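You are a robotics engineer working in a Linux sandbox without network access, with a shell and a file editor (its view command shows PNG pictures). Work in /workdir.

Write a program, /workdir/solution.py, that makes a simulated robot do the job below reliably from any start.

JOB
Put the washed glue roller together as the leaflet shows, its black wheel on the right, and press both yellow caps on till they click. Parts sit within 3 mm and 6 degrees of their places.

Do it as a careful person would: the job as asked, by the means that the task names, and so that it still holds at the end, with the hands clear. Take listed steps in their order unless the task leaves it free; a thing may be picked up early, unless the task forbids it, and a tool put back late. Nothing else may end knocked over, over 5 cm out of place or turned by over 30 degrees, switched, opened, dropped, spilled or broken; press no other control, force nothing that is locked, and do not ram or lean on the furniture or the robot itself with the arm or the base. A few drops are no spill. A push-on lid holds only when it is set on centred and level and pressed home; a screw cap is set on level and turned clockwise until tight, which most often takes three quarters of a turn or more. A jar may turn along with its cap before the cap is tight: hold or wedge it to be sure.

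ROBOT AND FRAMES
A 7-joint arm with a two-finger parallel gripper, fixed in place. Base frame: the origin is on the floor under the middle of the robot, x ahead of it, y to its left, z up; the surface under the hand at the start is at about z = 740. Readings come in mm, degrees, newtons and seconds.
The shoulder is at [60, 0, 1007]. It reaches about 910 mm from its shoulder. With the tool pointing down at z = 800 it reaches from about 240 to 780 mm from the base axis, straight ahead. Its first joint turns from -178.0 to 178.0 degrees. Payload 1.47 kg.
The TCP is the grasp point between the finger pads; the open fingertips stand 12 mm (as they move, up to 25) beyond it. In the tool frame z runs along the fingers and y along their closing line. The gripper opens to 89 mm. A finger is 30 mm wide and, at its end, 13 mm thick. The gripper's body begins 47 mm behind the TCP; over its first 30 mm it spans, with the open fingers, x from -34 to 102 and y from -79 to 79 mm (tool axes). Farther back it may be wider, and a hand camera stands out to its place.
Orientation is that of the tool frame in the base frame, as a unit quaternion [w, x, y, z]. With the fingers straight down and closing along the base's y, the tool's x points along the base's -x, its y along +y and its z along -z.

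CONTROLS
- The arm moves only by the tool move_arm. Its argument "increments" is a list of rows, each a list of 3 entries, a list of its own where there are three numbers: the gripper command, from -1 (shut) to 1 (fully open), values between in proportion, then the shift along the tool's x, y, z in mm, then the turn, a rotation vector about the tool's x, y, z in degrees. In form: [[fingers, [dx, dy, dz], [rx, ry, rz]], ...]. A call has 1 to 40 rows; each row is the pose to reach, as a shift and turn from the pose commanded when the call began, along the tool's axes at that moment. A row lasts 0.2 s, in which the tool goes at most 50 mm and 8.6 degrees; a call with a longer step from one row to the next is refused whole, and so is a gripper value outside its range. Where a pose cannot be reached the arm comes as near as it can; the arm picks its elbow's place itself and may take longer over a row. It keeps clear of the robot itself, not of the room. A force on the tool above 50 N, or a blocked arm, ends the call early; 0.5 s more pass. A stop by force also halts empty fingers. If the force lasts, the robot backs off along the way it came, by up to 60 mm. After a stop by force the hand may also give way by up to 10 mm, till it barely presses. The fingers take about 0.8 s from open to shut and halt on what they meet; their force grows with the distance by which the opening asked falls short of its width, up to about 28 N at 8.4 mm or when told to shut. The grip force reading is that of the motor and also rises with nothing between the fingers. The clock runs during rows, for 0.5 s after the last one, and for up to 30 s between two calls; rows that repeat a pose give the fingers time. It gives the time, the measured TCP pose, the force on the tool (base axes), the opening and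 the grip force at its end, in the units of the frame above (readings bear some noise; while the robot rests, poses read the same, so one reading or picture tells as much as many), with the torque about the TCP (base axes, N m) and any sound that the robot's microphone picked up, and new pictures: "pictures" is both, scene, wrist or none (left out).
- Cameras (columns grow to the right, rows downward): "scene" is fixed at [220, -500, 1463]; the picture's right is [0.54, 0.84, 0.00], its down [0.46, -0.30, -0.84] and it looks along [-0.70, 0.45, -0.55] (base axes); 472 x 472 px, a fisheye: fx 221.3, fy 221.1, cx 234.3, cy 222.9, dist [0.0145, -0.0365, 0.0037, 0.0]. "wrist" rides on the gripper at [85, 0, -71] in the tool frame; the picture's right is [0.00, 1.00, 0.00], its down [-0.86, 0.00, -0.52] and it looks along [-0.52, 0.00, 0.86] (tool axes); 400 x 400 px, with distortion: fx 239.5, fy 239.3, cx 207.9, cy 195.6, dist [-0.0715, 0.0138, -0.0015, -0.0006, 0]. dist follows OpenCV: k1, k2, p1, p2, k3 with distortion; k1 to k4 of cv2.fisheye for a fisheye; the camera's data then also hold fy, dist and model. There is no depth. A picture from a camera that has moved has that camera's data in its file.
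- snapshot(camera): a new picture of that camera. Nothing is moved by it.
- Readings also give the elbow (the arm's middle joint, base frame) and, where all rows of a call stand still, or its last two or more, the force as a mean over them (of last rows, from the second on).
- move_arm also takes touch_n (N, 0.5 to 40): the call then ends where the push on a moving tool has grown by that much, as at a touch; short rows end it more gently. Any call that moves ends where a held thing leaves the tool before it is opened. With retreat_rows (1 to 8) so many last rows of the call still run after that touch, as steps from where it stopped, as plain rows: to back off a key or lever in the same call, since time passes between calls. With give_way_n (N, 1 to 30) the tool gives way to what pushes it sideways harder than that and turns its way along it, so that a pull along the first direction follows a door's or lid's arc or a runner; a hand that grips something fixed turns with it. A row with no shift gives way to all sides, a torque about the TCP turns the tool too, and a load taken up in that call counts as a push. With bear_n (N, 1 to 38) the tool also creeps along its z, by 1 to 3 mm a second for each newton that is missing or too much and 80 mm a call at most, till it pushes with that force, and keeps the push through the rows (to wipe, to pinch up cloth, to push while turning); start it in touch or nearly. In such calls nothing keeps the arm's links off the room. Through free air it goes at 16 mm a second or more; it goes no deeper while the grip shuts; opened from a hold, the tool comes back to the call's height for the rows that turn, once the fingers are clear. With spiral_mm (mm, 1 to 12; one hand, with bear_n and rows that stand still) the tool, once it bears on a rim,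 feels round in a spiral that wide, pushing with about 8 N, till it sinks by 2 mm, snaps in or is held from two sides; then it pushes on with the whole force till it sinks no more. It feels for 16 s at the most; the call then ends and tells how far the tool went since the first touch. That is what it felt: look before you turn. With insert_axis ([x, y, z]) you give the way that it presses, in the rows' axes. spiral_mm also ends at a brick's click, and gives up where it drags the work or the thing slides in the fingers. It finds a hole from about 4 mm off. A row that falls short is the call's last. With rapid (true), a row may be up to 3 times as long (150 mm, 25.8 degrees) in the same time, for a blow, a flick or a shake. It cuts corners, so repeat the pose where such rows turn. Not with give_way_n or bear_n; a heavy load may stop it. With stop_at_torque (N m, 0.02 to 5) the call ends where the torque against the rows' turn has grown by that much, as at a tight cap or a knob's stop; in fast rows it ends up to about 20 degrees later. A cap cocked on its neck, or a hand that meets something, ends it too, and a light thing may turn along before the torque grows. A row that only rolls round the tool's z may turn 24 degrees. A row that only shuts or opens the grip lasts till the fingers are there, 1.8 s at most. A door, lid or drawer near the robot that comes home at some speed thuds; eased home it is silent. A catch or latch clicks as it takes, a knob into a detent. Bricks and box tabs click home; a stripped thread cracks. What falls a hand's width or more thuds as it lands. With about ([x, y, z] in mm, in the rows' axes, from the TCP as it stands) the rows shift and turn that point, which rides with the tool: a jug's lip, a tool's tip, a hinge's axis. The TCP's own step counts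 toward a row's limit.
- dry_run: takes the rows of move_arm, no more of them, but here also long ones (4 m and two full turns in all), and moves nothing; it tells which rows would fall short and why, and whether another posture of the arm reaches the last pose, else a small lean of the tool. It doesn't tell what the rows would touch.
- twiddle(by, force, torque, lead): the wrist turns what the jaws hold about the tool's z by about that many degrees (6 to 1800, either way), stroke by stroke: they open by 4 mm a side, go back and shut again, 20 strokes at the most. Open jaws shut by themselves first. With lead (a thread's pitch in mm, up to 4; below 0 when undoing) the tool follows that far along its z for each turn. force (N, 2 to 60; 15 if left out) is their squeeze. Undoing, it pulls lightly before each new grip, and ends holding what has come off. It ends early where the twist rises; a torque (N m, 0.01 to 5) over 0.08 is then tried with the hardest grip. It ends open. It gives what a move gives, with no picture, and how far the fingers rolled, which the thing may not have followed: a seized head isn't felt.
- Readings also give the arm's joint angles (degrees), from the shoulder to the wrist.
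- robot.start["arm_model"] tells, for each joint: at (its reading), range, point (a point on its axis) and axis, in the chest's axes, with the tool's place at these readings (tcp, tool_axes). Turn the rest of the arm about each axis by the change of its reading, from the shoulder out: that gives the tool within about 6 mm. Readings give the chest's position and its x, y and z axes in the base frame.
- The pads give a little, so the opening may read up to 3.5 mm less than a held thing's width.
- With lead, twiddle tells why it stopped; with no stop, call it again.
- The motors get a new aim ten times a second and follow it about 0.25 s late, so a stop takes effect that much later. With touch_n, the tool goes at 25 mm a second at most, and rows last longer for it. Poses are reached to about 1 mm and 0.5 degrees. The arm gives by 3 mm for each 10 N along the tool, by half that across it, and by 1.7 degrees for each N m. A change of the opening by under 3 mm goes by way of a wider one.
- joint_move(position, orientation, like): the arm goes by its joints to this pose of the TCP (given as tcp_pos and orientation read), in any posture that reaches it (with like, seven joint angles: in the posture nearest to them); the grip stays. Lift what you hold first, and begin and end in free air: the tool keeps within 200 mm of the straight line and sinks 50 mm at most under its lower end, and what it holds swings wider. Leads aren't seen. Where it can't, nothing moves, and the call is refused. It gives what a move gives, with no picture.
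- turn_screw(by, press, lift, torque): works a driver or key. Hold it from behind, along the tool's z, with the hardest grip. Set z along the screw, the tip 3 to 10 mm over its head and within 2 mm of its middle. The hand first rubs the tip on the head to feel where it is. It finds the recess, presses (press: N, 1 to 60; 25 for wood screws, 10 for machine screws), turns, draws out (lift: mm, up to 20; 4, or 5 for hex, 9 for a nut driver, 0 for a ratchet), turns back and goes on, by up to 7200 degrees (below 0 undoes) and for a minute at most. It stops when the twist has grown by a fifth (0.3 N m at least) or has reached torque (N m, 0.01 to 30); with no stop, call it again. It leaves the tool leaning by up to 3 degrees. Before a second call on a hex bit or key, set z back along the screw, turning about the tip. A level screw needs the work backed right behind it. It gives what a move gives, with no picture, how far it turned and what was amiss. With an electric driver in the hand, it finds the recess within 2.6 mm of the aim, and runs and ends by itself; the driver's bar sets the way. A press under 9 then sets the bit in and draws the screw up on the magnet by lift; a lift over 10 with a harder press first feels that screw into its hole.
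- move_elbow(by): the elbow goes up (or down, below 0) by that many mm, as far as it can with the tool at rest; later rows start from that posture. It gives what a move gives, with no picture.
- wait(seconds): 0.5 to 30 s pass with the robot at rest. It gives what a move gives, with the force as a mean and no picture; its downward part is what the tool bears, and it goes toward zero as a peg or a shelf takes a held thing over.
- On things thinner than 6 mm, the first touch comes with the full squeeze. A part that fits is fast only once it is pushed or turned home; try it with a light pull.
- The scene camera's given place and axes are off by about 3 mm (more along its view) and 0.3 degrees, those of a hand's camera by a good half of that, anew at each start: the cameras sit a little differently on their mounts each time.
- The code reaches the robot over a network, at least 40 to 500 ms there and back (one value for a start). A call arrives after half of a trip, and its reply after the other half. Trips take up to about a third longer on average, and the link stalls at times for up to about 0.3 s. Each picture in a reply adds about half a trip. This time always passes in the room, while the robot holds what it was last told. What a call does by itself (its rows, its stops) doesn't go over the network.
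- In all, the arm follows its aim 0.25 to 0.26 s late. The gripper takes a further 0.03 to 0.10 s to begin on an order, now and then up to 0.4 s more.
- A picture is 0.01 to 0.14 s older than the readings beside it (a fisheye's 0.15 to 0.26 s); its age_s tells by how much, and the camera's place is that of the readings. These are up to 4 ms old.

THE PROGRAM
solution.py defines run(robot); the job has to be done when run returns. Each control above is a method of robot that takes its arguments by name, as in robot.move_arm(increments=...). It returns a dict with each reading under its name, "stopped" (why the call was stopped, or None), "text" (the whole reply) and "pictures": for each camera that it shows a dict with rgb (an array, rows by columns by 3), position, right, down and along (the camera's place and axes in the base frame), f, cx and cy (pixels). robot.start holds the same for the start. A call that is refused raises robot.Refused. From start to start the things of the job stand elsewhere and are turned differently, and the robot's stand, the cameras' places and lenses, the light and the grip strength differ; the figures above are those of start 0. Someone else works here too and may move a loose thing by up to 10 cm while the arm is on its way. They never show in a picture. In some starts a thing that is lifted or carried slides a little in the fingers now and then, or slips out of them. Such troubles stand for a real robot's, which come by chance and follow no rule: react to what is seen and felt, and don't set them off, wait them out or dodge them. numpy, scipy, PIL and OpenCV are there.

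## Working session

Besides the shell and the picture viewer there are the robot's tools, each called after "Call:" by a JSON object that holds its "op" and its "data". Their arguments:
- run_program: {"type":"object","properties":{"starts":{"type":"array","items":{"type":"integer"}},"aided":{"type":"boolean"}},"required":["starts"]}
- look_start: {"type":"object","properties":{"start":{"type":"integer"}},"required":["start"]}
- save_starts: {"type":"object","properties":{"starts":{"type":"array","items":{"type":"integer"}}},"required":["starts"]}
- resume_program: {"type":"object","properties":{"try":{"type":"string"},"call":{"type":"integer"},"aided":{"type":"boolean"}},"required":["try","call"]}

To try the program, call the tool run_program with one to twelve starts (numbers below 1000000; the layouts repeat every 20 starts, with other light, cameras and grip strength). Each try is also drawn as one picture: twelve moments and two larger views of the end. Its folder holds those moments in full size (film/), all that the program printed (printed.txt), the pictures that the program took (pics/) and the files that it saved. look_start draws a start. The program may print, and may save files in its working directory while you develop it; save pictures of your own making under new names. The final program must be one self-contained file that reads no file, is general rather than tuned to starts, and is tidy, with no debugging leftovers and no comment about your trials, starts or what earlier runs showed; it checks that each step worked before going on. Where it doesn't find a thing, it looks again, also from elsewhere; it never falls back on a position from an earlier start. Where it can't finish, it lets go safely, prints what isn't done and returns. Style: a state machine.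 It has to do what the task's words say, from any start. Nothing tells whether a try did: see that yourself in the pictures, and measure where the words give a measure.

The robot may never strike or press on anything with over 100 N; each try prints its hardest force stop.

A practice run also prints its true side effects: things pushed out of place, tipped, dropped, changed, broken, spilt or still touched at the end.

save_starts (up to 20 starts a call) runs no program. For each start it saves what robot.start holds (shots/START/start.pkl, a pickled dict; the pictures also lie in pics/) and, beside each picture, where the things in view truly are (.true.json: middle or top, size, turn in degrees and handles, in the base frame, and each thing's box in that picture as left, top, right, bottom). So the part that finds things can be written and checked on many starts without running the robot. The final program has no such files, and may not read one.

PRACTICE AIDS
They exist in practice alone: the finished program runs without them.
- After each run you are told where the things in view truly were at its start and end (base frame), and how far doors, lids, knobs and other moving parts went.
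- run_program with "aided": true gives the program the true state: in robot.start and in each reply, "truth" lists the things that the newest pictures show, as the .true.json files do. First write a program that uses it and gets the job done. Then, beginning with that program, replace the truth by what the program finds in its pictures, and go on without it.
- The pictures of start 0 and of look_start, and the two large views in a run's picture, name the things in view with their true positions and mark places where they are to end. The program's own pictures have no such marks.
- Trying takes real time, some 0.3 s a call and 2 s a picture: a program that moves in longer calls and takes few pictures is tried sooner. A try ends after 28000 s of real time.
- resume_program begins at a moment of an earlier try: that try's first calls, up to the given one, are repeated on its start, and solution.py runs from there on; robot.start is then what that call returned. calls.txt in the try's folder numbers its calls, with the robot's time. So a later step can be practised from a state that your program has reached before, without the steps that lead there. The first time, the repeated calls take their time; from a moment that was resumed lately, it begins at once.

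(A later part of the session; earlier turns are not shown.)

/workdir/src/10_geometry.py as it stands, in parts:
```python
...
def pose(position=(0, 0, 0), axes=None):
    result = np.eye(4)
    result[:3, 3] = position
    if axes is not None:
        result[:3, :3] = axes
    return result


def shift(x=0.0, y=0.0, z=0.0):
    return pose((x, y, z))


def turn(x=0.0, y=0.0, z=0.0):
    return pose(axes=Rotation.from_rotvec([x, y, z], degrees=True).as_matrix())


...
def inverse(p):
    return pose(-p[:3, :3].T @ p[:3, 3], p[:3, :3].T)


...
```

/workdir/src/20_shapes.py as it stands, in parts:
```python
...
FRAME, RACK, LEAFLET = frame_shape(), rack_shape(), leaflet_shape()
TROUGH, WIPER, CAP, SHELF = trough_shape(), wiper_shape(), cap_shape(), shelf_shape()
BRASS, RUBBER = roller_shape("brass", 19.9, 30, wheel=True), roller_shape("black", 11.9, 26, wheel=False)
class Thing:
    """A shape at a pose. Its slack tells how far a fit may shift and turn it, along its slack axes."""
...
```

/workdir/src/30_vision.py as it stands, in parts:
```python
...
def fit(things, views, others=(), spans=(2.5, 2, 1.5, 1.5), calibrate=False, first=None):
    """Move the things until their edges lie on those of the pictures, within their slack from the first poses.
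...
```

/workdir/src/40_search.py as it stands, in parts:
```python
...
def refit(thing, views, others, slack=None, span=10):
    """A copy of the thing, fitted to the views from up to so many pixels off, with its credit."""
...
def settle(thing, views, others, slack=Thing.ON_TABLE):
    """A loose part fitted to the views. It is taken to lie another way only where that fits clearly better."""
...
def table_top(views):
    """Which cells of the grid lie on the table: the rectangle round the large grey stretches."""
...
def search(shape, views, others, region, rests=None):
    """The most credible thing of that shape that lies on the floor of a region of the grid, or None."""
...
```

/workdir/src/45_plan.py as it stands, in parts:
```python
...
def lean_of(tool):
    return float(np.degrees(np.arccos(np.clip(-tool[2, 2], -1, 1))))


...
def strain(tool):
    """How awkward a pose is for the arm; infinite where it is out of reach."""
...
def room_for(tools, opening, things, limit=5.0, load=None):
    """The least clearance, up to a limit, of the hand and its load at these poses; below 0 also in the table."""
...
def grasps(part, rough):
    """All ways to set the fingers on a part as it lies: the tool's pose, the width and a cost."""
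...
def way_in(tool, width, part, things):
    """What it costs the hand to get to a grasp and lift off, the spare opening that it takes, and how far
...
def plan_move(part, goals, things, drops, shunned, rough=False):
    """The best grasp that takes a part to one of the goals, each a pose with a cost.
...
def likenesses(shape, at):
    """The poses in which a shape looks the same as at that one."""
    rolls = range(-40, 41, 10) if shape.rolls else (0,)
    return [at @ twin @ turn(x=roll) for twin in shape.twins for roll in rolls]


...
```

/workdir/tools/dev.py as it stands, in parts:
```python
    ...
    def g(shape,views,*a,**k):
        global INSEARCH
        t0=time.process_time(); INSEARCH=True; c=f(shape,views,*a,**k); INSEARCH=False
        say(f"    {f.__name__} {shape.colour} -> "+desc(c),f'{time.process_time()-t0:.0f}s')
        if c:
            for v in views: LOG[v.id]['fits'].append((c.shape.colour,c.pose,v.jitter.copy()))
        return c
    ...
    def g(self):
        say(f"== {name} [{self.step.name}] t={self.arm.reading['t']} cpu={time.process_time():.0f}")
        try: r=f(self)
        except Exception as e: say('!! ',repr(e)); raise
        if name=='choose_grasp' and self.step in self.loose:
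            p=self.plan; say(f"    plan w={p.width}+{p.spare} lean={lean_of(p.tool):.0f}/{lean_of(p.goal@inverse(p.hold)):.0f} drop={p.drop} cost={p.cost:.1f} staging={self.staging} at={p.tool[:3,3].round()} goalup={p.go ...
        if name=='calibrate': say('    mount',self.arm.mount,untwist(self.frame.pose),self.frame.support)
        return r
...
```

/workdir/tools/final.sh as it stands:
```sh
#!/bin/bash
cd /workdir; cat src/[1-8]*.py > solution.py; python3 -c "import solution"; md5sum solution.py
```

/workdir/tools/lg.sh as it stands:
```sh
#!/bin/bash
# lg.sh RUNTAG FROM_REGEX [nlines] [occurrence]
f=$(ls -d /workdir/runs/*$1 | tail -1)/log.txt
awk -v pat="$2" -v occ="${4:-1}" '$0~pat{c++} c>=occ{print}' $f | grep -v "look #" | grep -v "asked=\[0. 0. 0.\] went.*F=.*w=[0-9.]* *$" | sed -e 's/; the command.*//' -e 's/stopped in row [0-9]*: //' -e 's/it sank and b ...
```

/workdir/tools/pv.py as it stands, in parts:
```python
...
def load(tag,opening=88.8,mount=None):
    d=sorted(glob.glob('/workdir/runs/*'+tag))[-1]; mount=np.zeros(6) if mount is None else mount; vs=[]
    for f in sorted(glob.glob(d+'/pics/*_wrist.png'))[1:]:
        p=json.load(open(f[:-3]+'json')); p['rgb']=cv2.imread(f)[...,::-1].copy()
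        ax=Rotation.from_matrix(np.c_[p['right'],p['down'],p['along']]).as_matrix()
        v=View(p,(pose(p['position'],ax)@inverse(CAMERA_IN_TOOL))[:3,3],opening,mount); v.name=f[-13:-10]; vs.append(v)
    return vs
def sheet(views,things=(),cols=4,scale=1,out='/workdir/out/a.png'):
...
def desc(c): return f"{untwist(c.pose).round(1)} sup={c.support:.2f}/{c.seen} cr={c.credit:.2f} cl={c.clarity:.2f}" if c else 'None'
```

```bash
cd /workdir && tools/lg.sh 028_start74 "== pick .right cap" 150 | grep -v "misfit\|== locate\|== choose" | cut -c1-150
```

```text
== pick [right cap] t=443.0 cpu=100
 fit yellow [64] moved=[0.5 0.2 -0.2 -0. -0. 1.9] sup=0.92/98 cr=0.71 cl=0.52
 mv t=461.2 {touch_n: 5} asked=[10.3 6.2 -45.9] went=[9.5 7.2 -45.6] F=[-0.4, 0.4, -1.6] w=39.7 
 fit yellow [65] moved=[-0.7 1.1 -0.1 -0. 0. 0.1] sup=0.84/100 cr=0.64 cl=0.51
 mv t=464.1 {touch_n: 5} asked=[3.7 1.6 -22.3] went=[3.6 3. -22.2] F=[-0.2, 0.0, -0.3] w=39.7 
 mv t=469.1 {give_way_n: 3, touch_n: 20} asked=[-0. -0. 45.] went=[1.2 -1.2 43.9] F=[-0.7, 0.7, -0.2] w=19.7 lift=-55.0 
 hand #66 [0.1 0.1 -0.7 0. 0. 0.] sup=1.00 cl=0.59
 DROP stale frame [64. 55. 0.]
== carry [right cap] t=469.1 cpu=102
== insert [right cap] t=475.4 cpu=102
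 hand #67 [0.1 -0.1 -0.1 0.3 -0. 0.] sup=0.93 cl=0.45
 fit red [67] moved=[3. -5.4 0. -0. -0. -0.3] sup=0.15/323 cr=0.03 cl=0.09
!! Trouble(the frame is not where it was)
== recover [right cap] t=475.4 cpu=102
== find_frame [right cap] t=475.4 cpu=102
 mv t=486.3 {} asked=[220.7 1.7 0.5] went=[217.8 0.4 -0.5] F=[-0.3, 0.7, -0.2] w=0.0 lift=77.9 thud 
!! Trouble(it slipped out of the fingers)
== recover [right cap] t=486.3 cpu=103
 inspect #71 [579.7 372.3 756.8] up=[0.99 -0.15 -0.04] sup=0.24 cr=0.01 cl=0.09 TRUE ([637.0, 392.0, 750.0], 90)
== hunt [right cap] t=494.5 cpu=105
 fit yellow [70, 71] moved=[0. 0. 0. 0. 0. 0.] sup=0.00/0 cr=0.00 cl=0.00
 fit yellow [70, 71] moved=[0. 0. 0. 0. 0. 0.] sup=0.00/0 cr=0.00 cl=0.00
 search yellow -> [637.8 392. 749.5] up=[-1. -0. -0.] sup=0.86 cr=0.73 cl=0.50 4s
 inspect #73 [637.6 391.8 749.6] up=[-1. 0. 0.] sup=0.82 cr=0.69 cl=0.51 TRUE ([637.0, 392.0, 750.0], 90)
 plan w=28+20 lean=6/6 drop=0 cost=38.5 staging=True at=[636. 392. 772.] goalup=[-1. 0. 0.]
== pick [right cap] t=513.4 cpu=116
 fit yellow [74] moved=[-1.2 -1.4 -0.1 -0.1 0. -0.] sup=0.81/101 cr=0.69 cl=0.58
 fit yellow [74] moved=[0.2 -0.1 0.4 -0. 1.3 -0.2] sup=0.78/101 cr=0.66 cl=0.60
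 mv t=536.0 {touch_n: 5} asked=[2.7 -1.6 -48.8] went=[3. -0.4 -48.4] F=[-0.3, 0.6, -0.3] w=48.3 
 fit yellow [75] moved=[0.5 2.3 0.1 0.4 -0. -0.] sup=0.75/97 cr=0.66 cl=0.50
 fit yellow [75] moved=[0.9 -0.3 1.2 -0.5 4.2 -0.1] sup=0.95/97 cr=0.83 cl=0.57
 mv t=538.9 {touch_n: 5} asked=[3.4 0.1 -22.2] went=[4.2 -0.6 -22.6] F=[0.1, 0.1, 0.3] w=48.3 
 mv t=543.9 {give_way_n: 3, touch_n: 20} asked=[0. 0. 45.] went=[-0.3 0.1 44.] F=[0.1, -0.3, -0.2] w=28.0 lift=43.5 
 hand #76 [-0.6 0. -1.3 0.1 0.4 -0.] sup=0.92 cl=0.48
== set_down [right cap] t=543.9 cpu=117
 mv t=550.7 {} asked=[-432.7 83. -2.] went=[-433.6 83.5 -3.6] F=[0.4, 0.3, 0.4] w=0.1 lift=133.5 thud the held thing left the tool
!! Trouble(it slipped out of the fingers)
== recover [right cap] t=550.7 cpu=118
 inspect #78 [201.2 468.4 749.8] up=[-1. 0. 0.] sup=0.03 cr=0.00 cl=0.04 TRUE ([278.0, 490.0, 750.0], 90)
== hunt [right cap] t=561.1 cpu=120
 fit yellow [77, 78] moved=[0.2 16.8 -0. -0. -0. -3.9] sup=0.20/36 cr=0.01 cl=0.06
 fit yellow [77, 78] moved=[-0.4 -0.2 0.6 -2.1 -0.2 -2.4] sup=0.30/35 cr=0.01 cl=0.07
 search yellow -> [278.6 490.3 749.7] up=[-1. 0. 0.] sup=0.77 cr=0.61 cl=0.46 4s
 inspect #80 [278.5 490.2 750.] up=[-1. -0. 0.] sup=0.76 cr=0.63 cl=0.47 TRUE ([278.0, 490.0, 750.0], 90)
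 plan w=28+20 lean=6/6 drop=0 cost=38.5 staging=True at=[277. 491. 772.] goalup=[-1. 0. 0.]
== pick [right cap] t=576.1 cpu=131
 fit yellow [81] moved=[-0.9 0.8 0. -0.2 -0. -0.] sup=0.75/138 cr=0.56 cl=0.46
 fit yellow [81] moved=[-0.2 0.1 0.4 -0.1 -0.7 -0.2] sup=0.75/138 cr=0.56 cl=0.47
 mv t=592.2 {touch_n: 5} asked=[3.7 -3.7 -48.3] went=[3.9 -5.1 -46.3] F=[0.1, 0.4, -0.2] w=47.7 
 fit yellow [82] moved=[1.4 -1.2 -0. 0.6 -0. -0.] sup=0.83/126 cr=0.72 cl=0.49
 fit yellow [82] moved=[0.4 -0.2 -0.3 0.3 -0.7 -0.1] sup=0.79/126 cr=0.69 cl=0.49
 mv t=595.2 {touch_n: 5} asked=[2.9 -0.8 -23.2] went=[2.6 -0.6 -23.3] F=[-0.6, -0.1, -1.0] w=47.7 
 mv t=600.2 {give_way_n: 3, touch_n: 20} asked=[-0. 0. 45.] went=[-0.5 -0.5 44.6] F=[0.9, 0.3, -0.4] w=28.2 lift=45.1 
 hand #83 [0.4 0. 0.2 0. 0.2 0.] sup=0.86 cl=0.50
== set_down [right cap] t=600.2 cpu=133
 mv t=609.2 {touch_n: 3} asked=[0. 0. -30.5] went=[-0.9 0.9 -27.1] F=[-0.2, 0.2, -0.1] w=28.2 lift=-0.9 TOUCH
 mv t=613.9 {give_way_n: 3, touch_n: 20} asked=[0. -0. 40.] went=[-0.4 0.3 39.] F=[0.7, -0.7, 1.2] w=33.9 
 inspect #85 [204. 474.5 749.8] up=[-1. -0. 0.] sup=0.81 cr=0.71 cl=0.53 TRUE ([204.0, 475.0, 750.0], 90)
 plan w=28+20 lean=0/0 drop=0 cost=38.5 staging=True at=[204. 474. 771.] goalup=[-1. 0. 0.]
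== pick [right cap] t=625.8 cpu=140
 fit yellow [86] moved=[-0.2 0.8 -0.1 0.4 0. -0.] sup=0.82/102 cr=0.73 cl=0.58
 fit yellow [86] moved=[0.1 -0. 0.1 0.1 3.6 0.3] sup=0.99/101 cr=0.88 cl=0.67
 mv t=647.4 {touch_n: 5} asked=[1.4 0.3 -49.1] went=[4.2 1. -50.7] F=[-0.7, 0.2, -0.7] w=48.6 
 fit yellow [87] moved=[1.3 -0.3 -0.1 0.5 -0. 0.] sup=0.97/94 cr=0.85 cl=0.61
 fit yellow [87] moved=[-0.2 0.1 -0.3 -0.3 -1.1 -0.2] sup=0.99/95 cr=0.87 cl=0.63
 mv t=649.8 {touch_n: 5} asked=[-1.7 -0.2 -20.5] went=[-0.8 -0.3 -4.] F=[-0.2, -0.3, 1.8] w=48.6 TOUCH
!! Trouble(the hand met something on its way)
== recover [right cap] t=649.8 cpu=141
 mv t=656.0 {give_way_n: 3, touch_n: 20} asked=[0. 0. 103.2] went=[-0.8 -1.4 103.6] F=[-0.1, 0.9, 0.2] w=48.6 
 inspect #89 [203.5 474.8 749.7] up=[-1. 0. 0.] sup=0.82 cr=0.66 cl=0.53 TRUE ([204.0, 475.0, 750.0], 90)
 plan w=28+20 lean=6/6 drop=0 cost=38.6 staging=True at=[205. 474. 772.] goalup=[-1. 0. 0.]
== pick [right cap] t=665.9 cpu=149
 fit yellow [90] moved=[0.5 -0.2 -0. 0.8 -0. -0.] sup=0.78/132 cr=0.69 cl=0.48
 fit yellow [90] moved=[0.1 -0.1 -0.2 -0.1 -0.6 0.4] sup=0.77/132 cr=0.67 cl=0.48
 mv t=683.0 {touch_n: 5} asked=[-3.1 2.2 -48.3] went=[-2.9 0.6 -49.6] F=[0.7, -0.8, 1.1] w=48.3 
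 fit yellow [91] moved=[-0.2 -0.5 -0.2 0.8 -0. -0.] sup=0.89/130 cr=0.76 cl=0.47
 fit yellow [91] moved=[0.4 -0.2 -0.7 -0.1 -0.6 0.3] sup=0.90/130 cr=0.76 cl=0.48
 mv t=686.1 {touch_n: 5} asked=[-2.2 1.4 -21.7] went=[-2.4 0.5 -22.9] F=[0.7, -1.5, 0.6] w=48.3 
 mv t=691.0 {give_way_n: 3, touch_n: 20} asked=[0. -0. 45.] went=[0. 0.1 45.9] F=[-0.4, 0.1, 0.1] w=28.2 lift=44.6 
 hand #92 [0.7 -0. -0.4 -0. 0.6 -0.] sup=0.93 cl=0.51
== set_down [right cap] t=691.0 cpu=151
 mv t=704.4 {touch_n: 3} asked=[0. 0. -30.8] went=[-1. 0.4 -22.3] F=[0.2, -0.8, 0.9] w=28.2 lift=2.3 TOUCH
 mv t=708.9 {give_way_n: 3, touch_n: 20} asked=[-0. -0. 40.] went=[-0.3 1.4 38.9] F=[0.2, -0.7, 0.5] w=34.1 
 inspect #94 [206.6 476.1 749.6] up=[-1. -0. -0.] sup=0.86 cr=0.77 cl=0.50 TRUE ([206.0, 476.0, 750.0], 90)
 plan w=28+20 lean=60/30 drop=0 cost=14.4 staging=False at=[192. 476. 774.] goalup=[0. 0. 1.]
== pick [right cap] t=719.4 cpu=154
 fit yellow [95] moved=[1.2 0.5 0. -0. 0. -0.] sup=0.91/103 cr=0.71 cl=0.57
 fit yellow [95] moved=[-0.4 0. 0.7 -0.4 1.5 -0.2] sup=1.00/102 cr=0.73 cl=0.59
 mv t=738.6 {touch_n: 5} asked=[43.6 -1.2 -26.] went=[44.2 -1. -28.1] F=[0.5, 0.7, -0.1] w=48.4 
 fit yellow [96] moved=[-1.4 -0.1 0. -0. 0. 0.] sup=0.86/97 cr=0.58 cl=0.45
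 fit yellow [96] moved=[1.2 -0.1 -1.9 -0.2 3.4 -0.1] sup=0.86/101 cr=0.65 cl=0.51
 mv t=741.3 {touch_n: 5} asked=[17.5 0.1 -9.2] went=[17.5 -1.9 -9.7] F=[-0.6, 0.1, -0.5] w=48.4 
 mv t=746.3 {give_way_n: 3, touch_n: 20} asked=[0. 0. 45.] went=[-0.8 0.9 45.] F=[0.0, 0.6, 0.4] w=28.0 lift=-54.8 
 hand #97 [-0.5 0. -0.1 -0.1 -0.5 0.1] sup=0.86 cl=0.38
== carry [right cap] t=746.3 cpu=156
== insert [right cap] t=753.9 cpu=156
 hand #98 [-0. 0. 0.1 -0. -1.3 0.1] sup=0.92 cl=0.65
 fit red [98] moved=[1.7 3.1 -0.1 -0. -0. -0.3] sup=0.12/229 cr=0.01 cl=0.06
!! Trouble(the frame is not where it was)
== recover [right cap] t=753.9 cpu=157
== find_frame [right cap] t=753.9 cpu=157
 fit red [99, 100, 101] moved=[-1.5 4. 0. -0. -0. -2.2] sup=0.12/1116 cr=0.03 cl=0.07
 search red -> [335.5 364.9 740.] up=[-0. -0. 1.] sup=0.73 cr=0.47 cl=0.40 43s
== carry [right cap] t=766.1 cpu=201
== insert [right cap] t=800.8 cpu=201
 hand #102 [-0.1 0. 0. -0.1 -1.3 0.1] sup=0.90 cl=0.58
 fit red [102] moved=[-1. -0. -0.5 0. -0. -0.1] sup=0.89/204 cr=0.78 cl=0.52
 mv t=803.4 {touch_n: 8} asked=[0.1 0.8 -13.5] went=[0.6 2.7 -12.6] F=[-0.9, 0.4, -1.4] w=28.0 lift=11.5 
 hand #103 [-0.2 0. 0.1 0. -1.2 -0.] sup=0.88 cl=0.51
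 fit red [103] moved=[1.3 0.7 -0.4 -0. 0. 0.3] sup=0.91/179 cr=0.79 cl=0.48
 mv t=805.9 {touch_n: 8} asked=[0.8 -1.3 -0.3] went=[0. -2.8 0.7] F=[-0.7, -0.5, 0.2] w=28.0 lift=12.2 
 hand #104 [-0.2 0. 0. -0. -1.4 0.] sup=0.89 cl=0.51
 fit red [104] moved=[-0.2 0.6 0.3 0. -0. -0.] sup=0.92/171 cr=0.79 cl=0.47
 mv t=808.3 {touch_n: 8} asked=[-0.4 0.6 -0.4] went=[1.2 1.6 -0.6] F=[-0.1, -0.8, 0.0] w=28.0 lift=11.6 
 hand #105 [-0.2 -0. 0.1 -0. -1.2 0.] sup=0.89 cl=0.51
 fit red [105] moved=[-0. 0.4 0.4 0. -0. 0.1] sup=0.89/172 cr=0.77 cl=0.46
 mv t=810.8 {touch_n: 8} asked=[-0.2 -0.9 -0.5] went=[-0.7 -0.3 -1.5] F=[0.4, 0.0, 0.1] w=28.0 lift=10.3 
 hand #106 [-0.2 0. 0. -0. -1.4 0.] sup=0.92 cl=0.50
 fit red [106] moved=[0.6 0.9 -0.5 0. 0. 0.1] sup=0.91/165 cr=0.78 cl=0.46
 mv t=814.4 {touch_n: 3} asked=[0. 0. -12.] went=[0.4 1.4 -4.7] F=[-0.7, -0.8, 0.0] w=28.0 lift=5.6 TOUCH
 mv t=817.5 {bear_n: 20, spiral_mm: 2.5} asked=[0. 0. 0.] went=[1.2 -1.4 -5.5] F=[-0.6, -0.1, 0.0] w=28.0 lift=0.8 snap SANK
 mv t=821.2 {give_way_n: 3, touch_n: 20} asked=[0. 0. 26.] went=[-0.9 0.5 25.8] F=[-0.4, 0.0, -0.4] w=33.1 
== check [right cap] t=821.2 cpu=204
 fit red [107, 108] moved=[0.3 -0.3 0.2 -0. -0. -0.1] sup=0.70/976 cr=0.64 cl=0.42
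 fit yellow [107, 108] moved=[0.3 0.1 -0.5 1.1 -1.8 0.7] sup=0.80/217 cr=0.60 cl=0.53
 inspect #110 [267. 708.8 749.8] up=[0. -0. 1.] sup=0.74 cr=0.59 cl=0.47 TRUE ([267.0, 709.0, 750.0], 0)
 plan w=20+20 lean=18/18 drop=0 cost=2.7 staging=False at=[263. 708. 774.] goalup=[-0. -0. 1.]
== pick [left cap] t=843.8 cpu=209
 fit yellow [111] moved=[0.1 -0.1 -0.1 -0. 0. -0.7] sup=0.90/68 cr=0.61 cl=0.62
 mv t=856.0 {touch_n: 5} asked=[14.3 4.7 -45.8] went=[16.5 5.6 -46.9] F=[-0.2, -0.3, 0.4] w=39.5 
```

```bash
cd /workdir && tools/final.sh && cp solution.py out/final_a.py && grep -n "open(\|pickle\|truth\|say(" solution.py
```

```text
980efbd81506afe636d8e153fb4e10ba  solution.py
```

Call:
{"op": "run_program", "data": {"starts": [221,222,224,225,227,228,230,232,226,231,235,238]}}

```text
start 221: the program ran to its end; ended at 400 s after 131 calls; force stops 0; side effects: none; picture: runs/029_start221/film.png
truly, at the start (base frame, mm): roller frame middle [416.0, 96.0, 793.0], turned -80.0 degrees; glue trough middle [335.0, 295.0, 754.0], turned -117.0 degrees; glue wiper middle [458.0, -143.0, 765.0], turned -79.0 degrees; brass roller middle [344.0, -149.0, 778.0], turned -90.0 degrees; rubber roller middle [424.0, -140.0, 774.0], turned -90.0 degrees; feed shelf middle [433.0, 305.0, 745.0], turned -90.0 degrees; metal spacer middle [462.0, -459.0, 755.0], turned -90.0 degrees; letter o block middle [398.0, -459.0, 757.0], turned -90.0 degrees; letter w block middle [334.0, -459.0, 757.0], turned -88.0 degrees; letter f block middle [462.0, -515.0, 757.0], turned -89.0 degrees; letter a block middle [398.0, -515.0, 757.0], turned -90.0 degrees; letter e block middle [334.0, -515.0, 757.0], turned -87.0 degrees; letter u block middle [462.0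, -571.0, 757.0], turned -89.0 degrees; letter e block middle [398.0, -571.0, 757.0], turned -88.0 degrees
truly, at the end (base frame, mm): roller frame middle [416.0, 96.0, 793.0], turned -80.0 degrees; glue trough middle [428.0, 99.0, 766.0], turned 100.0 degrees; glue wiper middle [458.0, -143.0, 765.0], turned -79.0 degrees; brass roller middle [344.0, -149.0, 778.0], turned -90.0 degrees; rubber roller middle [424.0, -140.0, 774.0], turned -90.0 degrees; feed shelf middle [433.0, 305.0, 745.0], turned -90.0 degrees; roller leaflet middle [664.0, 200.0, 873.0], turned -93.0 degrees
wiper: the hand has no room to grip it
wiper: the hand has no room to grip it
wiper: the hand has no room to grip it
wiper: the hand has no room to grip it
wiper: the hand has no room to grip it
wiper: the hand has no room to grip it
wiper: the hand has no room to grip it
wiper: the hand has no room to grip it
wiper: the hand has no room to grip it
wiper: the hand has no room to grip it
wiper: the hand has no room to grip it
wiper: the hand has no room to grip it
Not done: wiper, brass roller, rubber roller, right cap, left cap, shelf

start 222: the program ran to its end; ended at 556 s after 252 calls; force stops 0; side effects: none; picture: runs/029_start222/film.png
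truly, at the start (base frame, mm): roller frame middle [355.0, 400.0, 793.0], turned 29.0 degrees; glue trough middle [175.0, 481.0, 754.0], turned -72.0 degrees; glue wiper middle [622.0, 286.0, 774.0], turned -53.0 degrees; brass roller middle [525.0, 173.0, 778.0], turned -45.0 degrees; rubber roller middle [575.0, 236.0, 774.0], turned -45.0 degrees; feed shelf middle [339.0, 627.0, 745.0], turned -38.0 degrees; bearing cap middle [267.0, 564.0, 750.0], turned 97.0 degrees; bearing cap middle [230.0, 686.0, 750.0], turned -158.0 degrees
truly, at the end (base frame, mm): roller frame middle [355.0, 400.0, 793.0], turned 29.0 degrees; glue trough middle [347.0, 412.0, 766.0], turned -151.0 degrees; glue wiper middle [337.0, 434.0, 814.0], turned 29.0 degrees; brass roller middle [357.0, 417.0, 796.0], turned 28.0 degrees; rubber roller middle [348.0, 412.0, 828.0], turned 28.0 degrees; feed shelf middle [375.0, 363.0, 811.0], turned -151.0 degrees; bearing cap middle [285.0, 378.0, 849.0], turned -152.0 degrees; bearing cap middle [412.0, 447.0, 849.0], turned -151.0 degrees
The glue roller is put together.

start 224: the program ran to its end; ended at 525 s after 271 calls; force stops 0; side effects: none; picture: runs/029_start224/film.png
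truly, at the start (base frame, mm): roller frame middle [428.0, 67.0, 793.0], turned -83.0 degrees; glue trough middle [368.0, 325.0, 754.0], turned 163.0 degrees; glue wiper middle [498.0, -190.0, 774.0], turned -90.0 degrees; brass roller middle [344.0, -199.0, 778.0], turned -90.0 degrees; rubber roller middle [424.0, -190.0, 774.0], turned -90.0 degrees; feed shelf middle [512.0, 362.0, 745.0], turned -117.0 degrees; bearing cap middle [473.0, 265.0, 750.0], turned 29.0 degrees; bearing cap middle [539.0, 215.0, 750.0], turned 28.0 degrees; roller leaflet middle [705.0, 17.0, 873.0], turned -96.0 degrees
truly, at the end (base frame, mm): roller frame middle [428.0, 67.0, 793.0], turned -83.0 degrees; glue trough middle [441.0, 69.0, 766.0], turned 98.0 degrees; glue wiper middle [465.0, 72.0, 814.0], turned -83.0 degrees; brass roller middle [443.0, 60.0, 796.0], turned -83.0 degrees; rubber roller middle [442.0, 69.0, 828.0], turned 97.0 degrees; feed shelf middle [385.0, 61.0, 811.0], turned 97.0 degrees; bearing cap middle [432.0, 140.0, 849.0], turned -83.0 degrees; bearing cap middle [450.0, -3.0, 849.0], turned 97.0 degrees; roller leaflet middle [705.0, 17.0, 873.0], turned -96.0 degrees
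The glue roller is put together.

start 225: the program ran to its end; ended at 609 s after 283 calls; force stops 0; side effects: none; picture: runs/029_start225/film.png
truly, at the start (base frame, mm): roller frame middle [389.0, -26.0, 793.0], turned -97.0 degrees; glue trough middle [336.0, 273.0, 754.0], turned 69.0 degrees; glue wiper middle [498.0, -240.0, 774.0], turned -90.0 degrees; brass roller middle [344.0, -249.0, 778.0], turned -90.0 degrees; rubber roller middle [424.0, -240.0, 774.0], turned -90.0 degrees; feed shelf middle [507.0, 287.0, 745.0], turned -85.0 degrees; bearing cap middle [439.0, 216.0, 750.0], turned -69.0 degrees; bearing cap middle [467.0, 143.0, 750.0], turned -132.0 degrees; roller leaflet middle [686.0, 55.0, 873.0], turned -93.0 degrees
truly, at the end (base frame, mm): roller frame middle [389.0, -26.0, 793.0], turned -97.0 degrees; glue trough middle [403.0, -28.0, 766.0], turned -97.0 degrees; glue wiper middle [426.0, -30.0, 814.0], turned -97.0 degrees; brass roller middle [401.0, -36.0, 796.0], turned -97.0 degrees; rubber roller middle [401.0, -28.0, 828.0], turned 83.0 degrees; feed shelf middle [347.0, -20.0, 811.0], turned 83.0 degrees; bearing cap middle [393.0, -99.0, 849.0], turned -97.0 degrees; bearing cap middle [411.0, 44.0, 849.0], turned -97.0 degrees; roller leaflet middle [686.0, 55.0, 873.0], turned -93.0 degrees
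trough: it is not where it was
The glue roller is put together.

start 227: the program ran to its end; ended at 487 s after 262 calls; force stops 0; side effects: none; picture: runs/029_start227/film.png
truly, at the start (base frame, mm): roller frame middle [307.0, 409.0, 793.0], turned -31.0 degrees; glue trough middle [85.0, 459.0, 754.0], turned -67.0 degrees; glue wiper middle [522.0, 253.0, 774.0], turned -45.0 degrees; brass roller middle [419.0, 138.0, 778.0], turned -45.0 degrees; rubber roller middle [469.0, 201.0, 774.0], turned -45.0 degrees; feed shelf middle [145.0, 536.0, 745.0], turned -46.0 degrees; bearing cap middle [198.0, 643.0, 750.0], turned 154.0 degrees; bearing cap middle [231.0, 704.0, 750.0], turned -152.0 degrees
truly, at the end (base frame, mm): roller frame middle [307.0, 409.0, 793.0], turned -31.0 degrees; glue trough middle [315.0, 422.0, 766.0], turned 149.0 degrees; glue wiper middle [327.0, 442.0, 814.0], turned -30.0 degrees; brass roller middle [323.0, 416.0, 796.0], turned -31.0 degrees; rubber roller middle [314.0, 421.0, 828.0], turned 149.0 degrees; feed shelf middle [286.0, 373.0, 811.0], turned 149.0 degrees; bearing cap middle [376.0, 385.0, 849.0], turned 150.0 degrees; bearing cap middle [252.0, 458.0, 849.0], turned 149.0 degrees; roller leaflet middle [534.0, 537.0, 873.0], turned -39.0 degrees
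The glue roller is put together.

start 228: the program ran to its end; ended at 562 s after 269 calls; force stops 0; side effects: none; picture: runs/029_start228/film.png
truly, at the start (base frame, mm): roller frame middle [278.0, 406.0, 793.0], turned -37.0 degrees; glue trough middle [33.0, 598.0, 754.0], turned 174.0 degrees; glue wiper middle [516.0, 314.0, 774.0], turned -58.0 degrees; brass roller middle [419.0, 208.0, 778.0], turned -45.0 degrees; rubber roller middle [469.0, 271.0, 774.0], turned -45.0 degrees; feed shelf middle [176.0, 533.0, 745.0], turned 34.0 degrees; bearing cap middle [127.0, 711.0, 750.0], turned -9.0 degrees; bearing cap middle [324.0, 629.0, 750.0], turned 56.0 degrees; roller leaflet middle [590.0, 526.0, 873.0], turned -28.0 degrees
truly, at the end (base frame, mm): roller frame middle [278.0, 406.0, 793.0], turned -37.0 degrees; glue trough middle [286.0, 417.0, 766.0], turned -37.0 degrees; glue wiper middle [301.0, 436.0, 814.0], turned -37.0 degrees; brass roller middle [293.0, 411.0, 796.0], turned -37.0 degrees; rubber roller middle [286.0, 416.0, 828.0], turned 143.0 degrees; feed shelf middle [252.0, 372.0, 811.0], turned 143.0 degrees; bearing cap middle [343.0, 373.0, 849.0], turned -37.0 degrees; bearing cap middle [228.0, 460.0, 849.0], turned -37.0 degrees
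The glue roller is put together.

start 230: the program ran to its end; ended at 692 s after 278 calls; force stops 0; side effects: none; picture: runs/029_start230/film.png
truly, at the start (base frame, mm): roller frame middle [285.0, 324.0, 793.0], turned 158.0 degrees; glue trough middle [92.0, 450.0, 754.0], turned 113.0 degrees; glue wiper middle [557.0, 218.0, 774.0], turned -45.0 degrees; brass roller middle [454.0, 102.0, 778.0], turned -45.0 degrees; rubber roller middle [505.0, 165.0, 774.0], turned -45.0 degrees; feed shelf middle [174.0, 556.0, 745.0], turned -161.0 degrees; bearing cap middle [317.0, 711.0, 750.0], turned -81.0 degrees; bearing cap middle [314.0, 504.0, 750.0], turned 27.0 degrees; roller leaflet middle [513.0, 536.0, 873.0], turned -48.0 degrees
truly, at the end (base frame, mm): roller frame middle [285.0, 324.0, 793.0], turned 158.0 degrees; glue trough middle [281.0, 312.0, 766.0], turned -22.0 degrees; glue wiper middle [270.0, 289.0, 814.0], turned -21.0 degrees; brass roller middle [272.0, 315.0, 796.0], turned 158.0 degrees; rubber roller middle [280.0, 311.0, 828.0], turned 158.0 degrees; feed shelf middle [301.0, 364.0, 811.0], turned 159.0 degrees; bearing cap middle [213.0, 338.0, 849.0], turned 159.0 degrees; bearing cap middle [347.0, 285.0, 849.0], turned -21.0 degrees; roller leaflet middle [513.0, 536.0, 873.0], turned -48.0 degrees
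shelf: it is not where it was
The glue roller is put together.

start 232: the program ran to its end; ended at 562 s after 285 calls; force stops 0; side effects: none; picture: runs/029_start232/film.png
truly, at the start (base frame, mm): roller frame middle [437.0, 76.0, 793.0], turned -34.0 degrees; glue trough middle [332.0, 374.0, 754.0], turned -48.0 degrees; glue wiper middle [498.0, -140.0, 774.0], turned -90.0 degrees; brass roller middle [344.0, -149.0, 778.0], turned -90.0 degrees; rubber roller middle [424.0, -140.0, 774.0], turned -90.0 degrees; feed shelf middle [480.0, 369.0, 745.0], turned 75.0 degrees; bearing cap middle [688.0, 289.0, 750.0], turned 104.0 degrees; bearing cap middle [502.0, 241.0, 750.0], turned 176.0 degrees; roller leaflet middle [679.0, -39.0, 873.0], turned -85.0 degrees
truly, at the end (base frame, mm): roller frame middle [437.0, 76.0, 793.0], turned -34.0 degrees; glue trough middle [446.0, 86.0, 766.0], turned -35.0 degrees; glue wiper middle [459.0, 108.0, 814.0], turned -34.0 degrees; brass roller middle [453.0, 82.0, 796.0], turned -34.0 degrees; rubber roller middle [444.0, 87.0, 828.0], turned -34.0 degrees; feed shelf middle [413.0, 41.0, 811.0], turned -34.0 degrees; bearing cap middle [385.0, 128.0, 849.0], turned 145.0 degrees; bearing cap middle [504.0, 47.0, 849.0], turned 145.0 degrees; roller leaflet middle [679.0, -39.0, 873.0], turned -85.0 degrees
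trough: it is not where it was
The glue roller is put together.

start 226: the program ran to its end; ended at 493 s after 250 calls; force stops 0; side effects: none; picture: runs/029_start226/film.png
truly, at the start (base frame, mm): roller frame middle [522.0, 122.0, 793.0], turned -2.0 degrees; glue trough middle [471.0, 378.0, 754.0], turned -77.0 degrees; glue wiper middle [606.0, -87.0, 774.0], turned -92.0 degrees; brass roller middle [494.0, -99.0, 778.0], turned -90.0 degrees; rubber roller middle [574.0, -90.0, 774.0], turned -90.0 degrees; feed shelf middle [604.0, 416.0, 745.0], turned -102.0 degrees; bearing cap middle [755.0, 434.0, 750.0], turned -49.0 degrees; bearing cap middle [571.0, 254.0, 750.0], turned 128.0 degrees
truly, at the end (base frame, mm): roller frame middle [522.0, 122.0, 793.0], turned -2.0 degrees; glue trough middle [523.0, 136.0, 766.0], turned 178.0 degrees; glue wiper middle [524.0, 160.0, 814.0], turned -2.0 degrees; brass roller middle [533.0, 136.0, 796.0], turned -2.0 degrees; rubber roller middle [523.0, 136.0, 828.0], turned -2.0 degrees; feed shelf middle [521.0, 79.0, 811.0], turned 178.0 degrees; bearing cap middle [451.0, 139.0, 849.0], turned -2.0 degrees; bearing cap middle [595.0, 133.0, 849.0], turned 178.0 degrees; roller leaflet middle [858.0, 89.0, 873.0], turned -83.0 degrees
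The glue roller is put together.

start 231: the program ran to its end; ended at 1582 s after 533 calls; force stops 0; side effects: gr cap0 on the floor; picture: runs/029_start231/film.png
truly, at the start (base frame, mm): roller frame middle [359.0, 425.0, 793.0], turned 41.0 degrees; glue trough middle [177.0, 544.0, 754.0], turned -61.0 degrees; glue wiper middle [578.0, 308.0, 774.0], turned -48.0 degrees; brass roller middle [490.0, 208.0, 778.0], turned -45.0 degrees; rubber roller middle [540.0, 271.0, 774.0], turned -45.0 degrees; feed shelf middle [238.0, 670.0, 745.0], turned -115.0 degrees; bearing cap middle [384.0, 738.0, 750.0], turned -120.0 degrees; bearing cap middle [315.0, 557.0, 750.0], turned -127.0 degrees
truly, at the end (base frame, mm): roller frame middle [359.0, 425.0, 793.0], turned 41.0 degrees; glue trough middle [350.0, 436.0, 766.0], turned -139.0 degrees; glue wiper middle [334.0, 453.0, 814.0], turned 41.0 degrees; brass roller middle [357.0, 442.0, 796.0], turned 41.0 degrees; rubber roller middle [349.0, 435.0, 828.0], turned 41.0 degrees; feed shelf middle [238.0, 670.0, 745.0], turned -115.0 degrees; bearing cap middle [404.0, 482.0, 849.0], turned -139.0 degrees; roller leaflet middle [607.0, 590.0, 873.0], turned -40.0 degrees
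right cap: it slipped out of the fingers
right cap: it did not go in
left cap: it is not where it was
left cap: it is not to be seen
left cap: it is not to be seen
left cap: it is not to be seen
left cap: it is not to be seen
left cap: it is not to be seen
left cap: it is not to be seen
left cap: it is not to be seen
left cap: it is not to be seen
left cap: it is not to be seen
left cap: it is not to be seen
left cap: it is not to be seen
Not done: left cap, shelf

start 235: the program ran to its end; ended at 505 s after 276 calls; force stops 0; side effects: none; picture: runs/029_start235/film.png
truly, at the start (base frame, mm): roller frame middle [256.0, 442.0, 793.0], turned -49.0 degrees; glue trough middle [42.0, 580.0, 754.0], turned 136.0 degrees; glue wiper middle [522.0, 324.0, 774.0], turned -45.0 degrees; brass roller middle [419.0, 208.0, 778.0], turned -45.0 degrees; rubber roller middle [469.0, 271.0, 774.0], turned -45.0 degrees; feed shelf middle [137.0, 615.0, 745.0], turned -30.0 degrees; bearing cap middle [188.0, 753.0, 750.0], turned -11.0 degrees; bearing cap middle [270.0, 602.0, 750.0], turned -45.0 degrees
truly, at the end (base frame, mm): roller frame middle [256.0, 442.0, 793.0], turned -49.0 degrees; glue trough middle [267.0, 451.0, 766.0], turned 131.0 degrees; glue wiper middle [285.0, 467.0, 814.0], turned -49.0 degrees; brass roller middle [272.0, 443.0, 796.0], turned -49.0 degrees; rubber roller middle [267.0, 450.0, 828.0], turned 131.0 degrees; feed shelf middle [224.0, 414.0, 811.0], turned -50.0 degrees; bearing cap middle [220.0, 505.0, 849.0], turned -50.0 degrees; bearing cap middle [314.0, 396.0, 849.0], turned -49.0 degrees
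The glue roller is put together.

start 238: the program ran to its end; ended at 574 s after 273 calls; force stops 0; side effects: none; picture: runs/029_start238/film.png
truly, at the start (base frame, mm): roller frame middle [407.0, 120.0, 793.0], turned -13.0 degrees; glue trough middle [327.0, 352.0, 754.0], turned -65.0 degrees; glue wiper middle [498.0, -90.0, 774.0], turned -90.0 degrees; brass roller middle [344.0, -99.0, 778.0], turned -90.0 degrees; rubber roller middle [424.0, -90.0, 774.0], turned -90.0 degrees; feed shelf middle [470.0, 304.0, 745.0], turned 89.0 degrees; bearing cap middle [459.0, 445.0, 750.0], turned 116.0 degrees; bearing cap middle [533.0, 337.0, 750.0], turned 71.0 degrees
truly, at the end (base frame, mm): roller frame middle [407.0, 120.0, 793.0], turned -13.0 degrees; glue trough middle [410.0, 134.0, 766.0], turned 167.0 degrees; glue wiper middle [415.0, 157.0, 814.0], turned -13.0 degrees; brass roller middle [419.0, 132.0, 796.0], turned -13.0 degrees; rubber roller middle [411.0, 133.0, 828.0], turned -13.0 degrees; feed shelf middle [397.0, 78.0, 811.0], turned -14.0 degrees; bearing cap middle [480.0, 117.0, 849.0], turned 167.0 degrees; bearing cap middle [340.0, 150.0, 849.0], turned 167.0 degrees; roller leaflet middle [717.0, 208.0, 873.0], turned -102.0 degrees
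right cap: it slipped out of the fingers
The glue roller is put together.
```

```bash
cd /workdir && tools/lg.sh 026_start61 "== locate .wiper" 40 | grep "inspect\|plan\|^==\|!!" | cut -c1-140; cat > tools/t46.py <<'E'
exec(open('/workdir/tools/pv.py').read())
vs=load('029_start221'); print([v.name for v in vs])
sheet([vs[-25],vs[-24],vs[-23],vs[-2]],[],2,1.5)
E
export OMP_NUM_THREADS=1 OPENBLAS_NUM_THREADS=1; python3 tools/t46.py
```

```text
== locate [wiper] t=198.0 cpu=76
 inspect #29 [486.7 -141.6 768.9] up=[-0.05 -0.23 0.97] sup=0.31 cr=0.01 cl=0.11 TRUE ([458.0, -143.0, 765.0], 51)
== hunt [wiper] t=210.2 cpu=79
 inspect #34 [457.8 -142.5 765.5] up=[-0.01 0.77 0.64] sup=0.98 cr=0.94 cl=0.64 TRUE ([458.0, -143.0, 765.0], 51)
== choose_grasp [wiper] t=299.6 cpu=260
 plan w=32+20 lean=24/26 drop=0 cost=10.4 staging=False at=[454. -143. 798.] goalup=[-0. 0. 1.]
== pick [wiper] t=299.6 cpu=260
== carry [wiper] t=318.2 cpu=262
== insert [wiper] t=324.5 cpu=262
== check [wiper] t=343.6 cpu=264
== locate [brass roller] t=351.7 cpu=267
 inspect #44 [344.3 -139.6 777.8] up=[0. 0. 1.] sup=0.78 cr=0.55 cl=0.38 TRUE ([344.0, -149.0, 778.0], 9)
== choose_grasp [brass roller] t=362.7 cpu=269
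['006', '008', '011', '013', '017', '020', '022', '025', '027', '030', '032', '037', '040', '045', '051', '053', '056', '058', '061', '063', '073', '078', '082', '084', '087', '089', '093', '095', '099', '103', '105', '109', '111', '114', '116', '119', '121', '124', '126', '129', '131', '133', '136', '138', '140', '143', '145', '147', '149', '152', '154', '156', '158']
```

View /workdir/out/a.png

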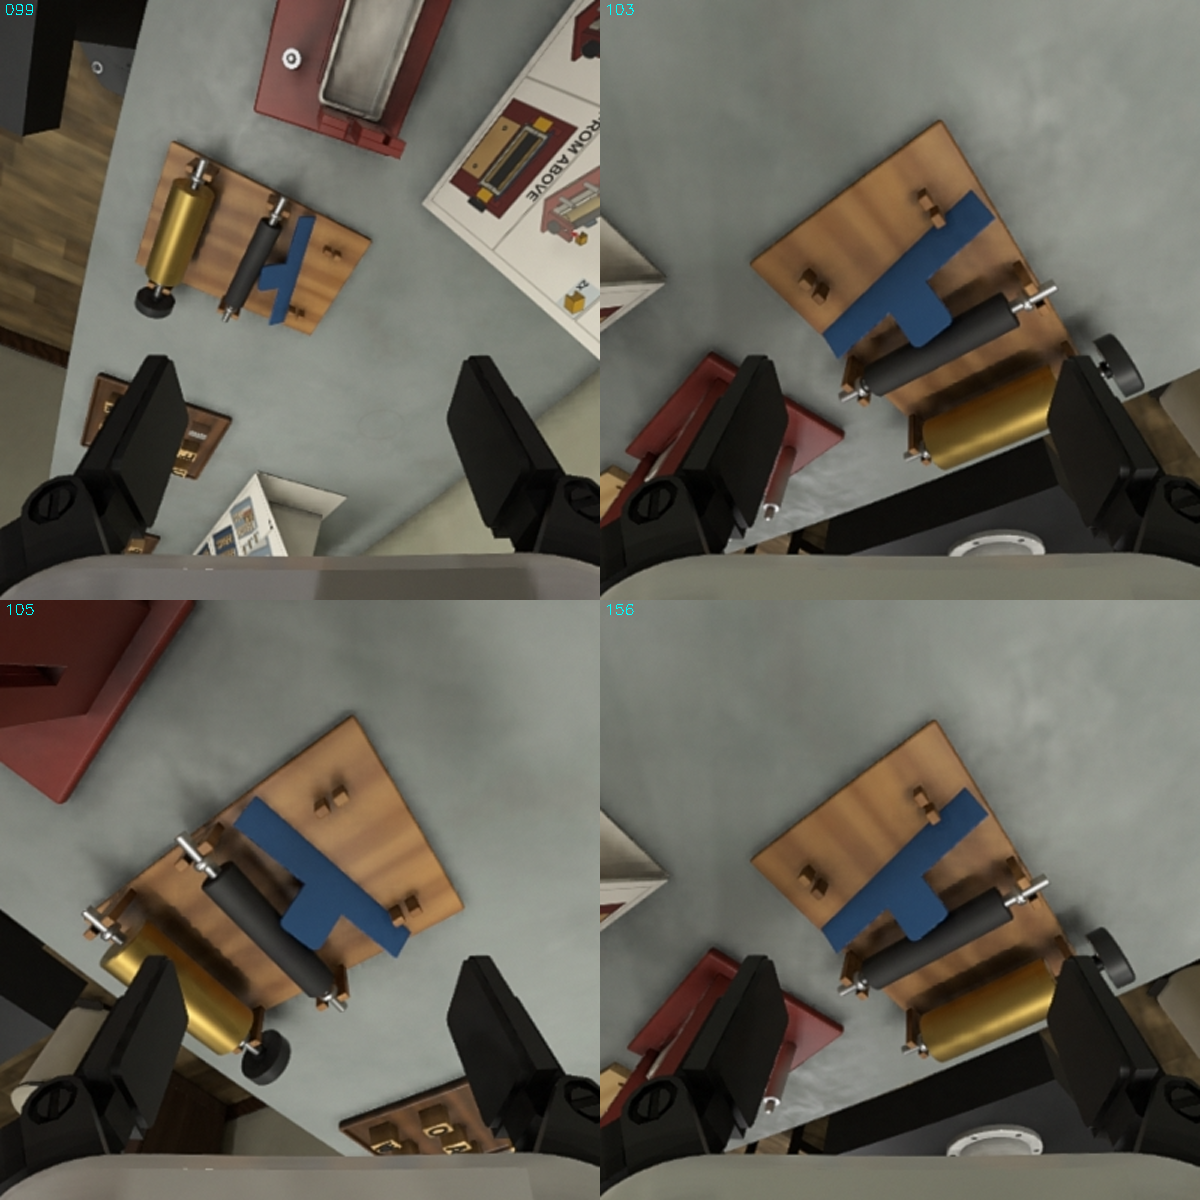

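```bash
cd /workdir && cat > tools/t46.py <<'E'
exec(open('/workdir/tools/pv.py').read())
import time
mount=np.zeros(6); vs=load('029_start221',88.8,mount); by={v.name:v for v in vs}
s=vs[:5]; tb=table_top(s); L=search(LEAFLET,s,[],tb); F=search(FRAME,s,[L],tb); c=vs[5:9]; F=refit(F,c,[L]); fit([F],c,[L],(5,4,3,2,1.5,1.5),calibrate=True)
R=search(RACK,s,[F,L],tb); print('rack',desc(R))
W0=Thing(WIPER,shift(457.8,-142.5,765.5)@turn(z=-79)@turn(x=51))
for a,b in (('103','105'),('109','111'),('156','158')):
    v=[by[a],by[b]]
    rol=[Thing(BRASS,R.pose@shift(0,-80,38)),Thing(RUBBER,R.pose@shift(0,0,34))]
    r=refit(R,v,[F,L,W0]+rol,span=6); print('rack',desc(r))
    W=settle(W0,v,[F,L,R]+rol); print('wiper',desc(W))
    rr=refit(rol[1],v,[F,L,R,W,rol[0]],(3,3,1,.1,.1,2)); print('rubber',desc(rr),rol[1].position)
    others=[F,L,r,Thing(TROUGH,F.pose@shift(0,0,26))]+rol
    goals=[(g,0) for g in likenesses(WIPER,F.pose@shift(0,24.5,74))]
    P=plan_move(W,goals,others,(0,10,20),[]); print('plan',P.cost)
    rows=[]
    for tool,width,cost in grasps(W,False):
        if width==32 and strain(tool)<np.inf:
            rows.append((round(room_for([tool],width,others),1),round(room_for([tool],width+9,others),1),round(room_for([tool],width+6,[W]),1),round(lean_of(tool)),round(cost,1),way_in(tool,width,W,others)[0],min(round(lean_of(g@inverse(W.pose)@tool)) for g,_ in goals)))
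    print(sorted(rows,reverse=True)[:14])
import pickle; pickle.dump([(t.shape.colour,t.pose) for t in [W]+others],open('/workdir/out/w221.pkl','wb'))
E
export OMP_NUM_THREADS=1 OPENBLAS_NUM_THREADS=1; python3 tools/t46.py | sed 's/np.float64//g; s/[()]//g'
```

```text
rack [ 384.2 -493.7  740.    -0.    -0.    89.9] sup=0.60/463 cr=0.33 cl=0.36
rack [ 384.1 -511.   740.    -0.    -0.    89.7] sup=0.57/42 cr=0.18 cl=0.39
wiper [ 457.9 -142.6  765.5   42.5  -34.9  -73.1] sup=0.91/454 cr=0.88 cl=0.63
rubber [ 384.2 -493.7  774.    -0.    -0.    89.9] sup=0.00/0 cr=0.00 cl=0.00 [ 384.23 -493.66  774.04]
plan 4.395227398039978
[5.0, 5.0, 3.1, 60, 6.0, 0.0, 111, 5.0, 5.0, 3.1, 60, 6.0, 0.0, 9, 5.0, 5.0, 3.1, 60, 1.0, 0.0, 111, 5.0, 5.0, 3.1, 60, 1.0, 0.0, 9, 5.0, 5.0, 3.1, 60, 0.5, 0.0, 111, 5.0, 5.0, 3.1, 60, 0.5, 0.0, 9, 5.0, 5.0, 3.1, 60, 0.0, 0.0, 111, 5.0, 5.0, 3.1, 60, 0.0, 0.0, 9, 5.0, 5.0, 3.1, 53, 6.0, 0.0, 104, 5.0, 5.0, 3.1, 53, 6.0, 0.0, 104, 5.0, 5.0, 3.1, 53, 6.0, 0.0, 2, 5.0, 5.0, 3.1, 53, 6.0, 0.0, 2, 5.0, 5.0, 3.1, 53, 1.0, 0.0, 104, 5.0, 5.0, 3.1, 53, 1.0, 0.0, 2]
rack [ 384.1 -511.9  740.    -0.    -0.    89.7] sup=0.56/51 cr=0.30 cl=0.39
wiper [ 457.4 -142.1  765.7   42.5  -34.8  -73. ] sup=0.92/454 cr=0.89 cl=0.63
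rubber [ 385.5 -493.8  774.    -0.    -0.    89.3] sup=0.16/20 cr=0.01 cl=0.07 [ 384.23 -493.66  774.04]
plan 4.393636312198043
[5.0, 5.0, 3.1, 60, 6.0, 0.0, 111, 5.0, 5.0, 3.1, 60, 6.0, 0.0, 9, 5.0, 5.0, 3.1, 60, 1.0, 0.0, 111, 5.0, 5.0, 3.1, 60, 1.0, 0.0, 9, 5.0, 5.0, 3.1, 60, 0.5, 0.0, 111, 5.0, 5.0, 3.1, 60, 0.5, 0.0, 9, 5.0, 5.0, 3.1, 60, 0.0, 0.0, 111, 5.0, 5.0, 3.1, 60, 0.0, 0.0, 9, 5.0, 5.0, 3.1, 53, 6.0, 0.0, 104, 5.0, 5.0, 3.1, 53, 6.0, 0.0, 104, 5.0, 5.0, 3.1, 53, 6.0, 0.0, 2, 5.0, 5.0, 3.1, 53, 6.0, 0.0, 2, 5.0, 5.0, 3.1, 53, 1.0, 0.0, 104, 5.0, 5.0, 3.1, 53, 1.0, 0.0, 2]
rack [ 384.1 -509.7  740.    -0.    -0.    89.7] sup=0.57/46 cr=0.18 cl=0.38
wiper [ 457.6 -142.3  765.4   42.5  -34.9  -73.2] sup=0.92/454 cr=0.89 cl=0.63
rubber [ 384.2 -493.7  774.    -0.    -0.    90. ] sup=0.03/4 cr=0.00 cl=0.04 [ 384.23 -493.66  774.04]
plan 4.397423448948601
[5.0, 5.0, 3.1, 60, 6.0, 0.0, 111, 5.0, 5.0, 3.1, 60, 6.0, 0.0, 9, 5.0, 5.0, 3.1, 60, 1.0, 0.0, 111, 5.0, 5.0, 3.1, 60, 1.0, 0.0, 9, 5.0, 5.0, 3.1, 60, 0.5, 0.0, 111, 5.0, 5.0, 3.1, 60, 0.5, 0.0, 9, 5.0, 5.0, 3.1, 60, 0.0, 0.0, 111, 5.0, 5.0, 3.1, 60, 0.0, 0.0, 9, 5.0, 5.0, 3.1, 53, 6.0, 0.0, 104, 5.0, 5.0, 3.1, 53, 6.0, 0.0, 2, 5.0, 5.0, 3.1, 53, 1.0, 0.0, 104, 5.0, 5.0, 3.1, 53, 1.0, 0.0, 2, 5.0, 5.0, 3.1, 53, 0.5, 0.0, 104, 5.0, 5.0, 3.1, 53, 0.5, 0.0, 2]
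```

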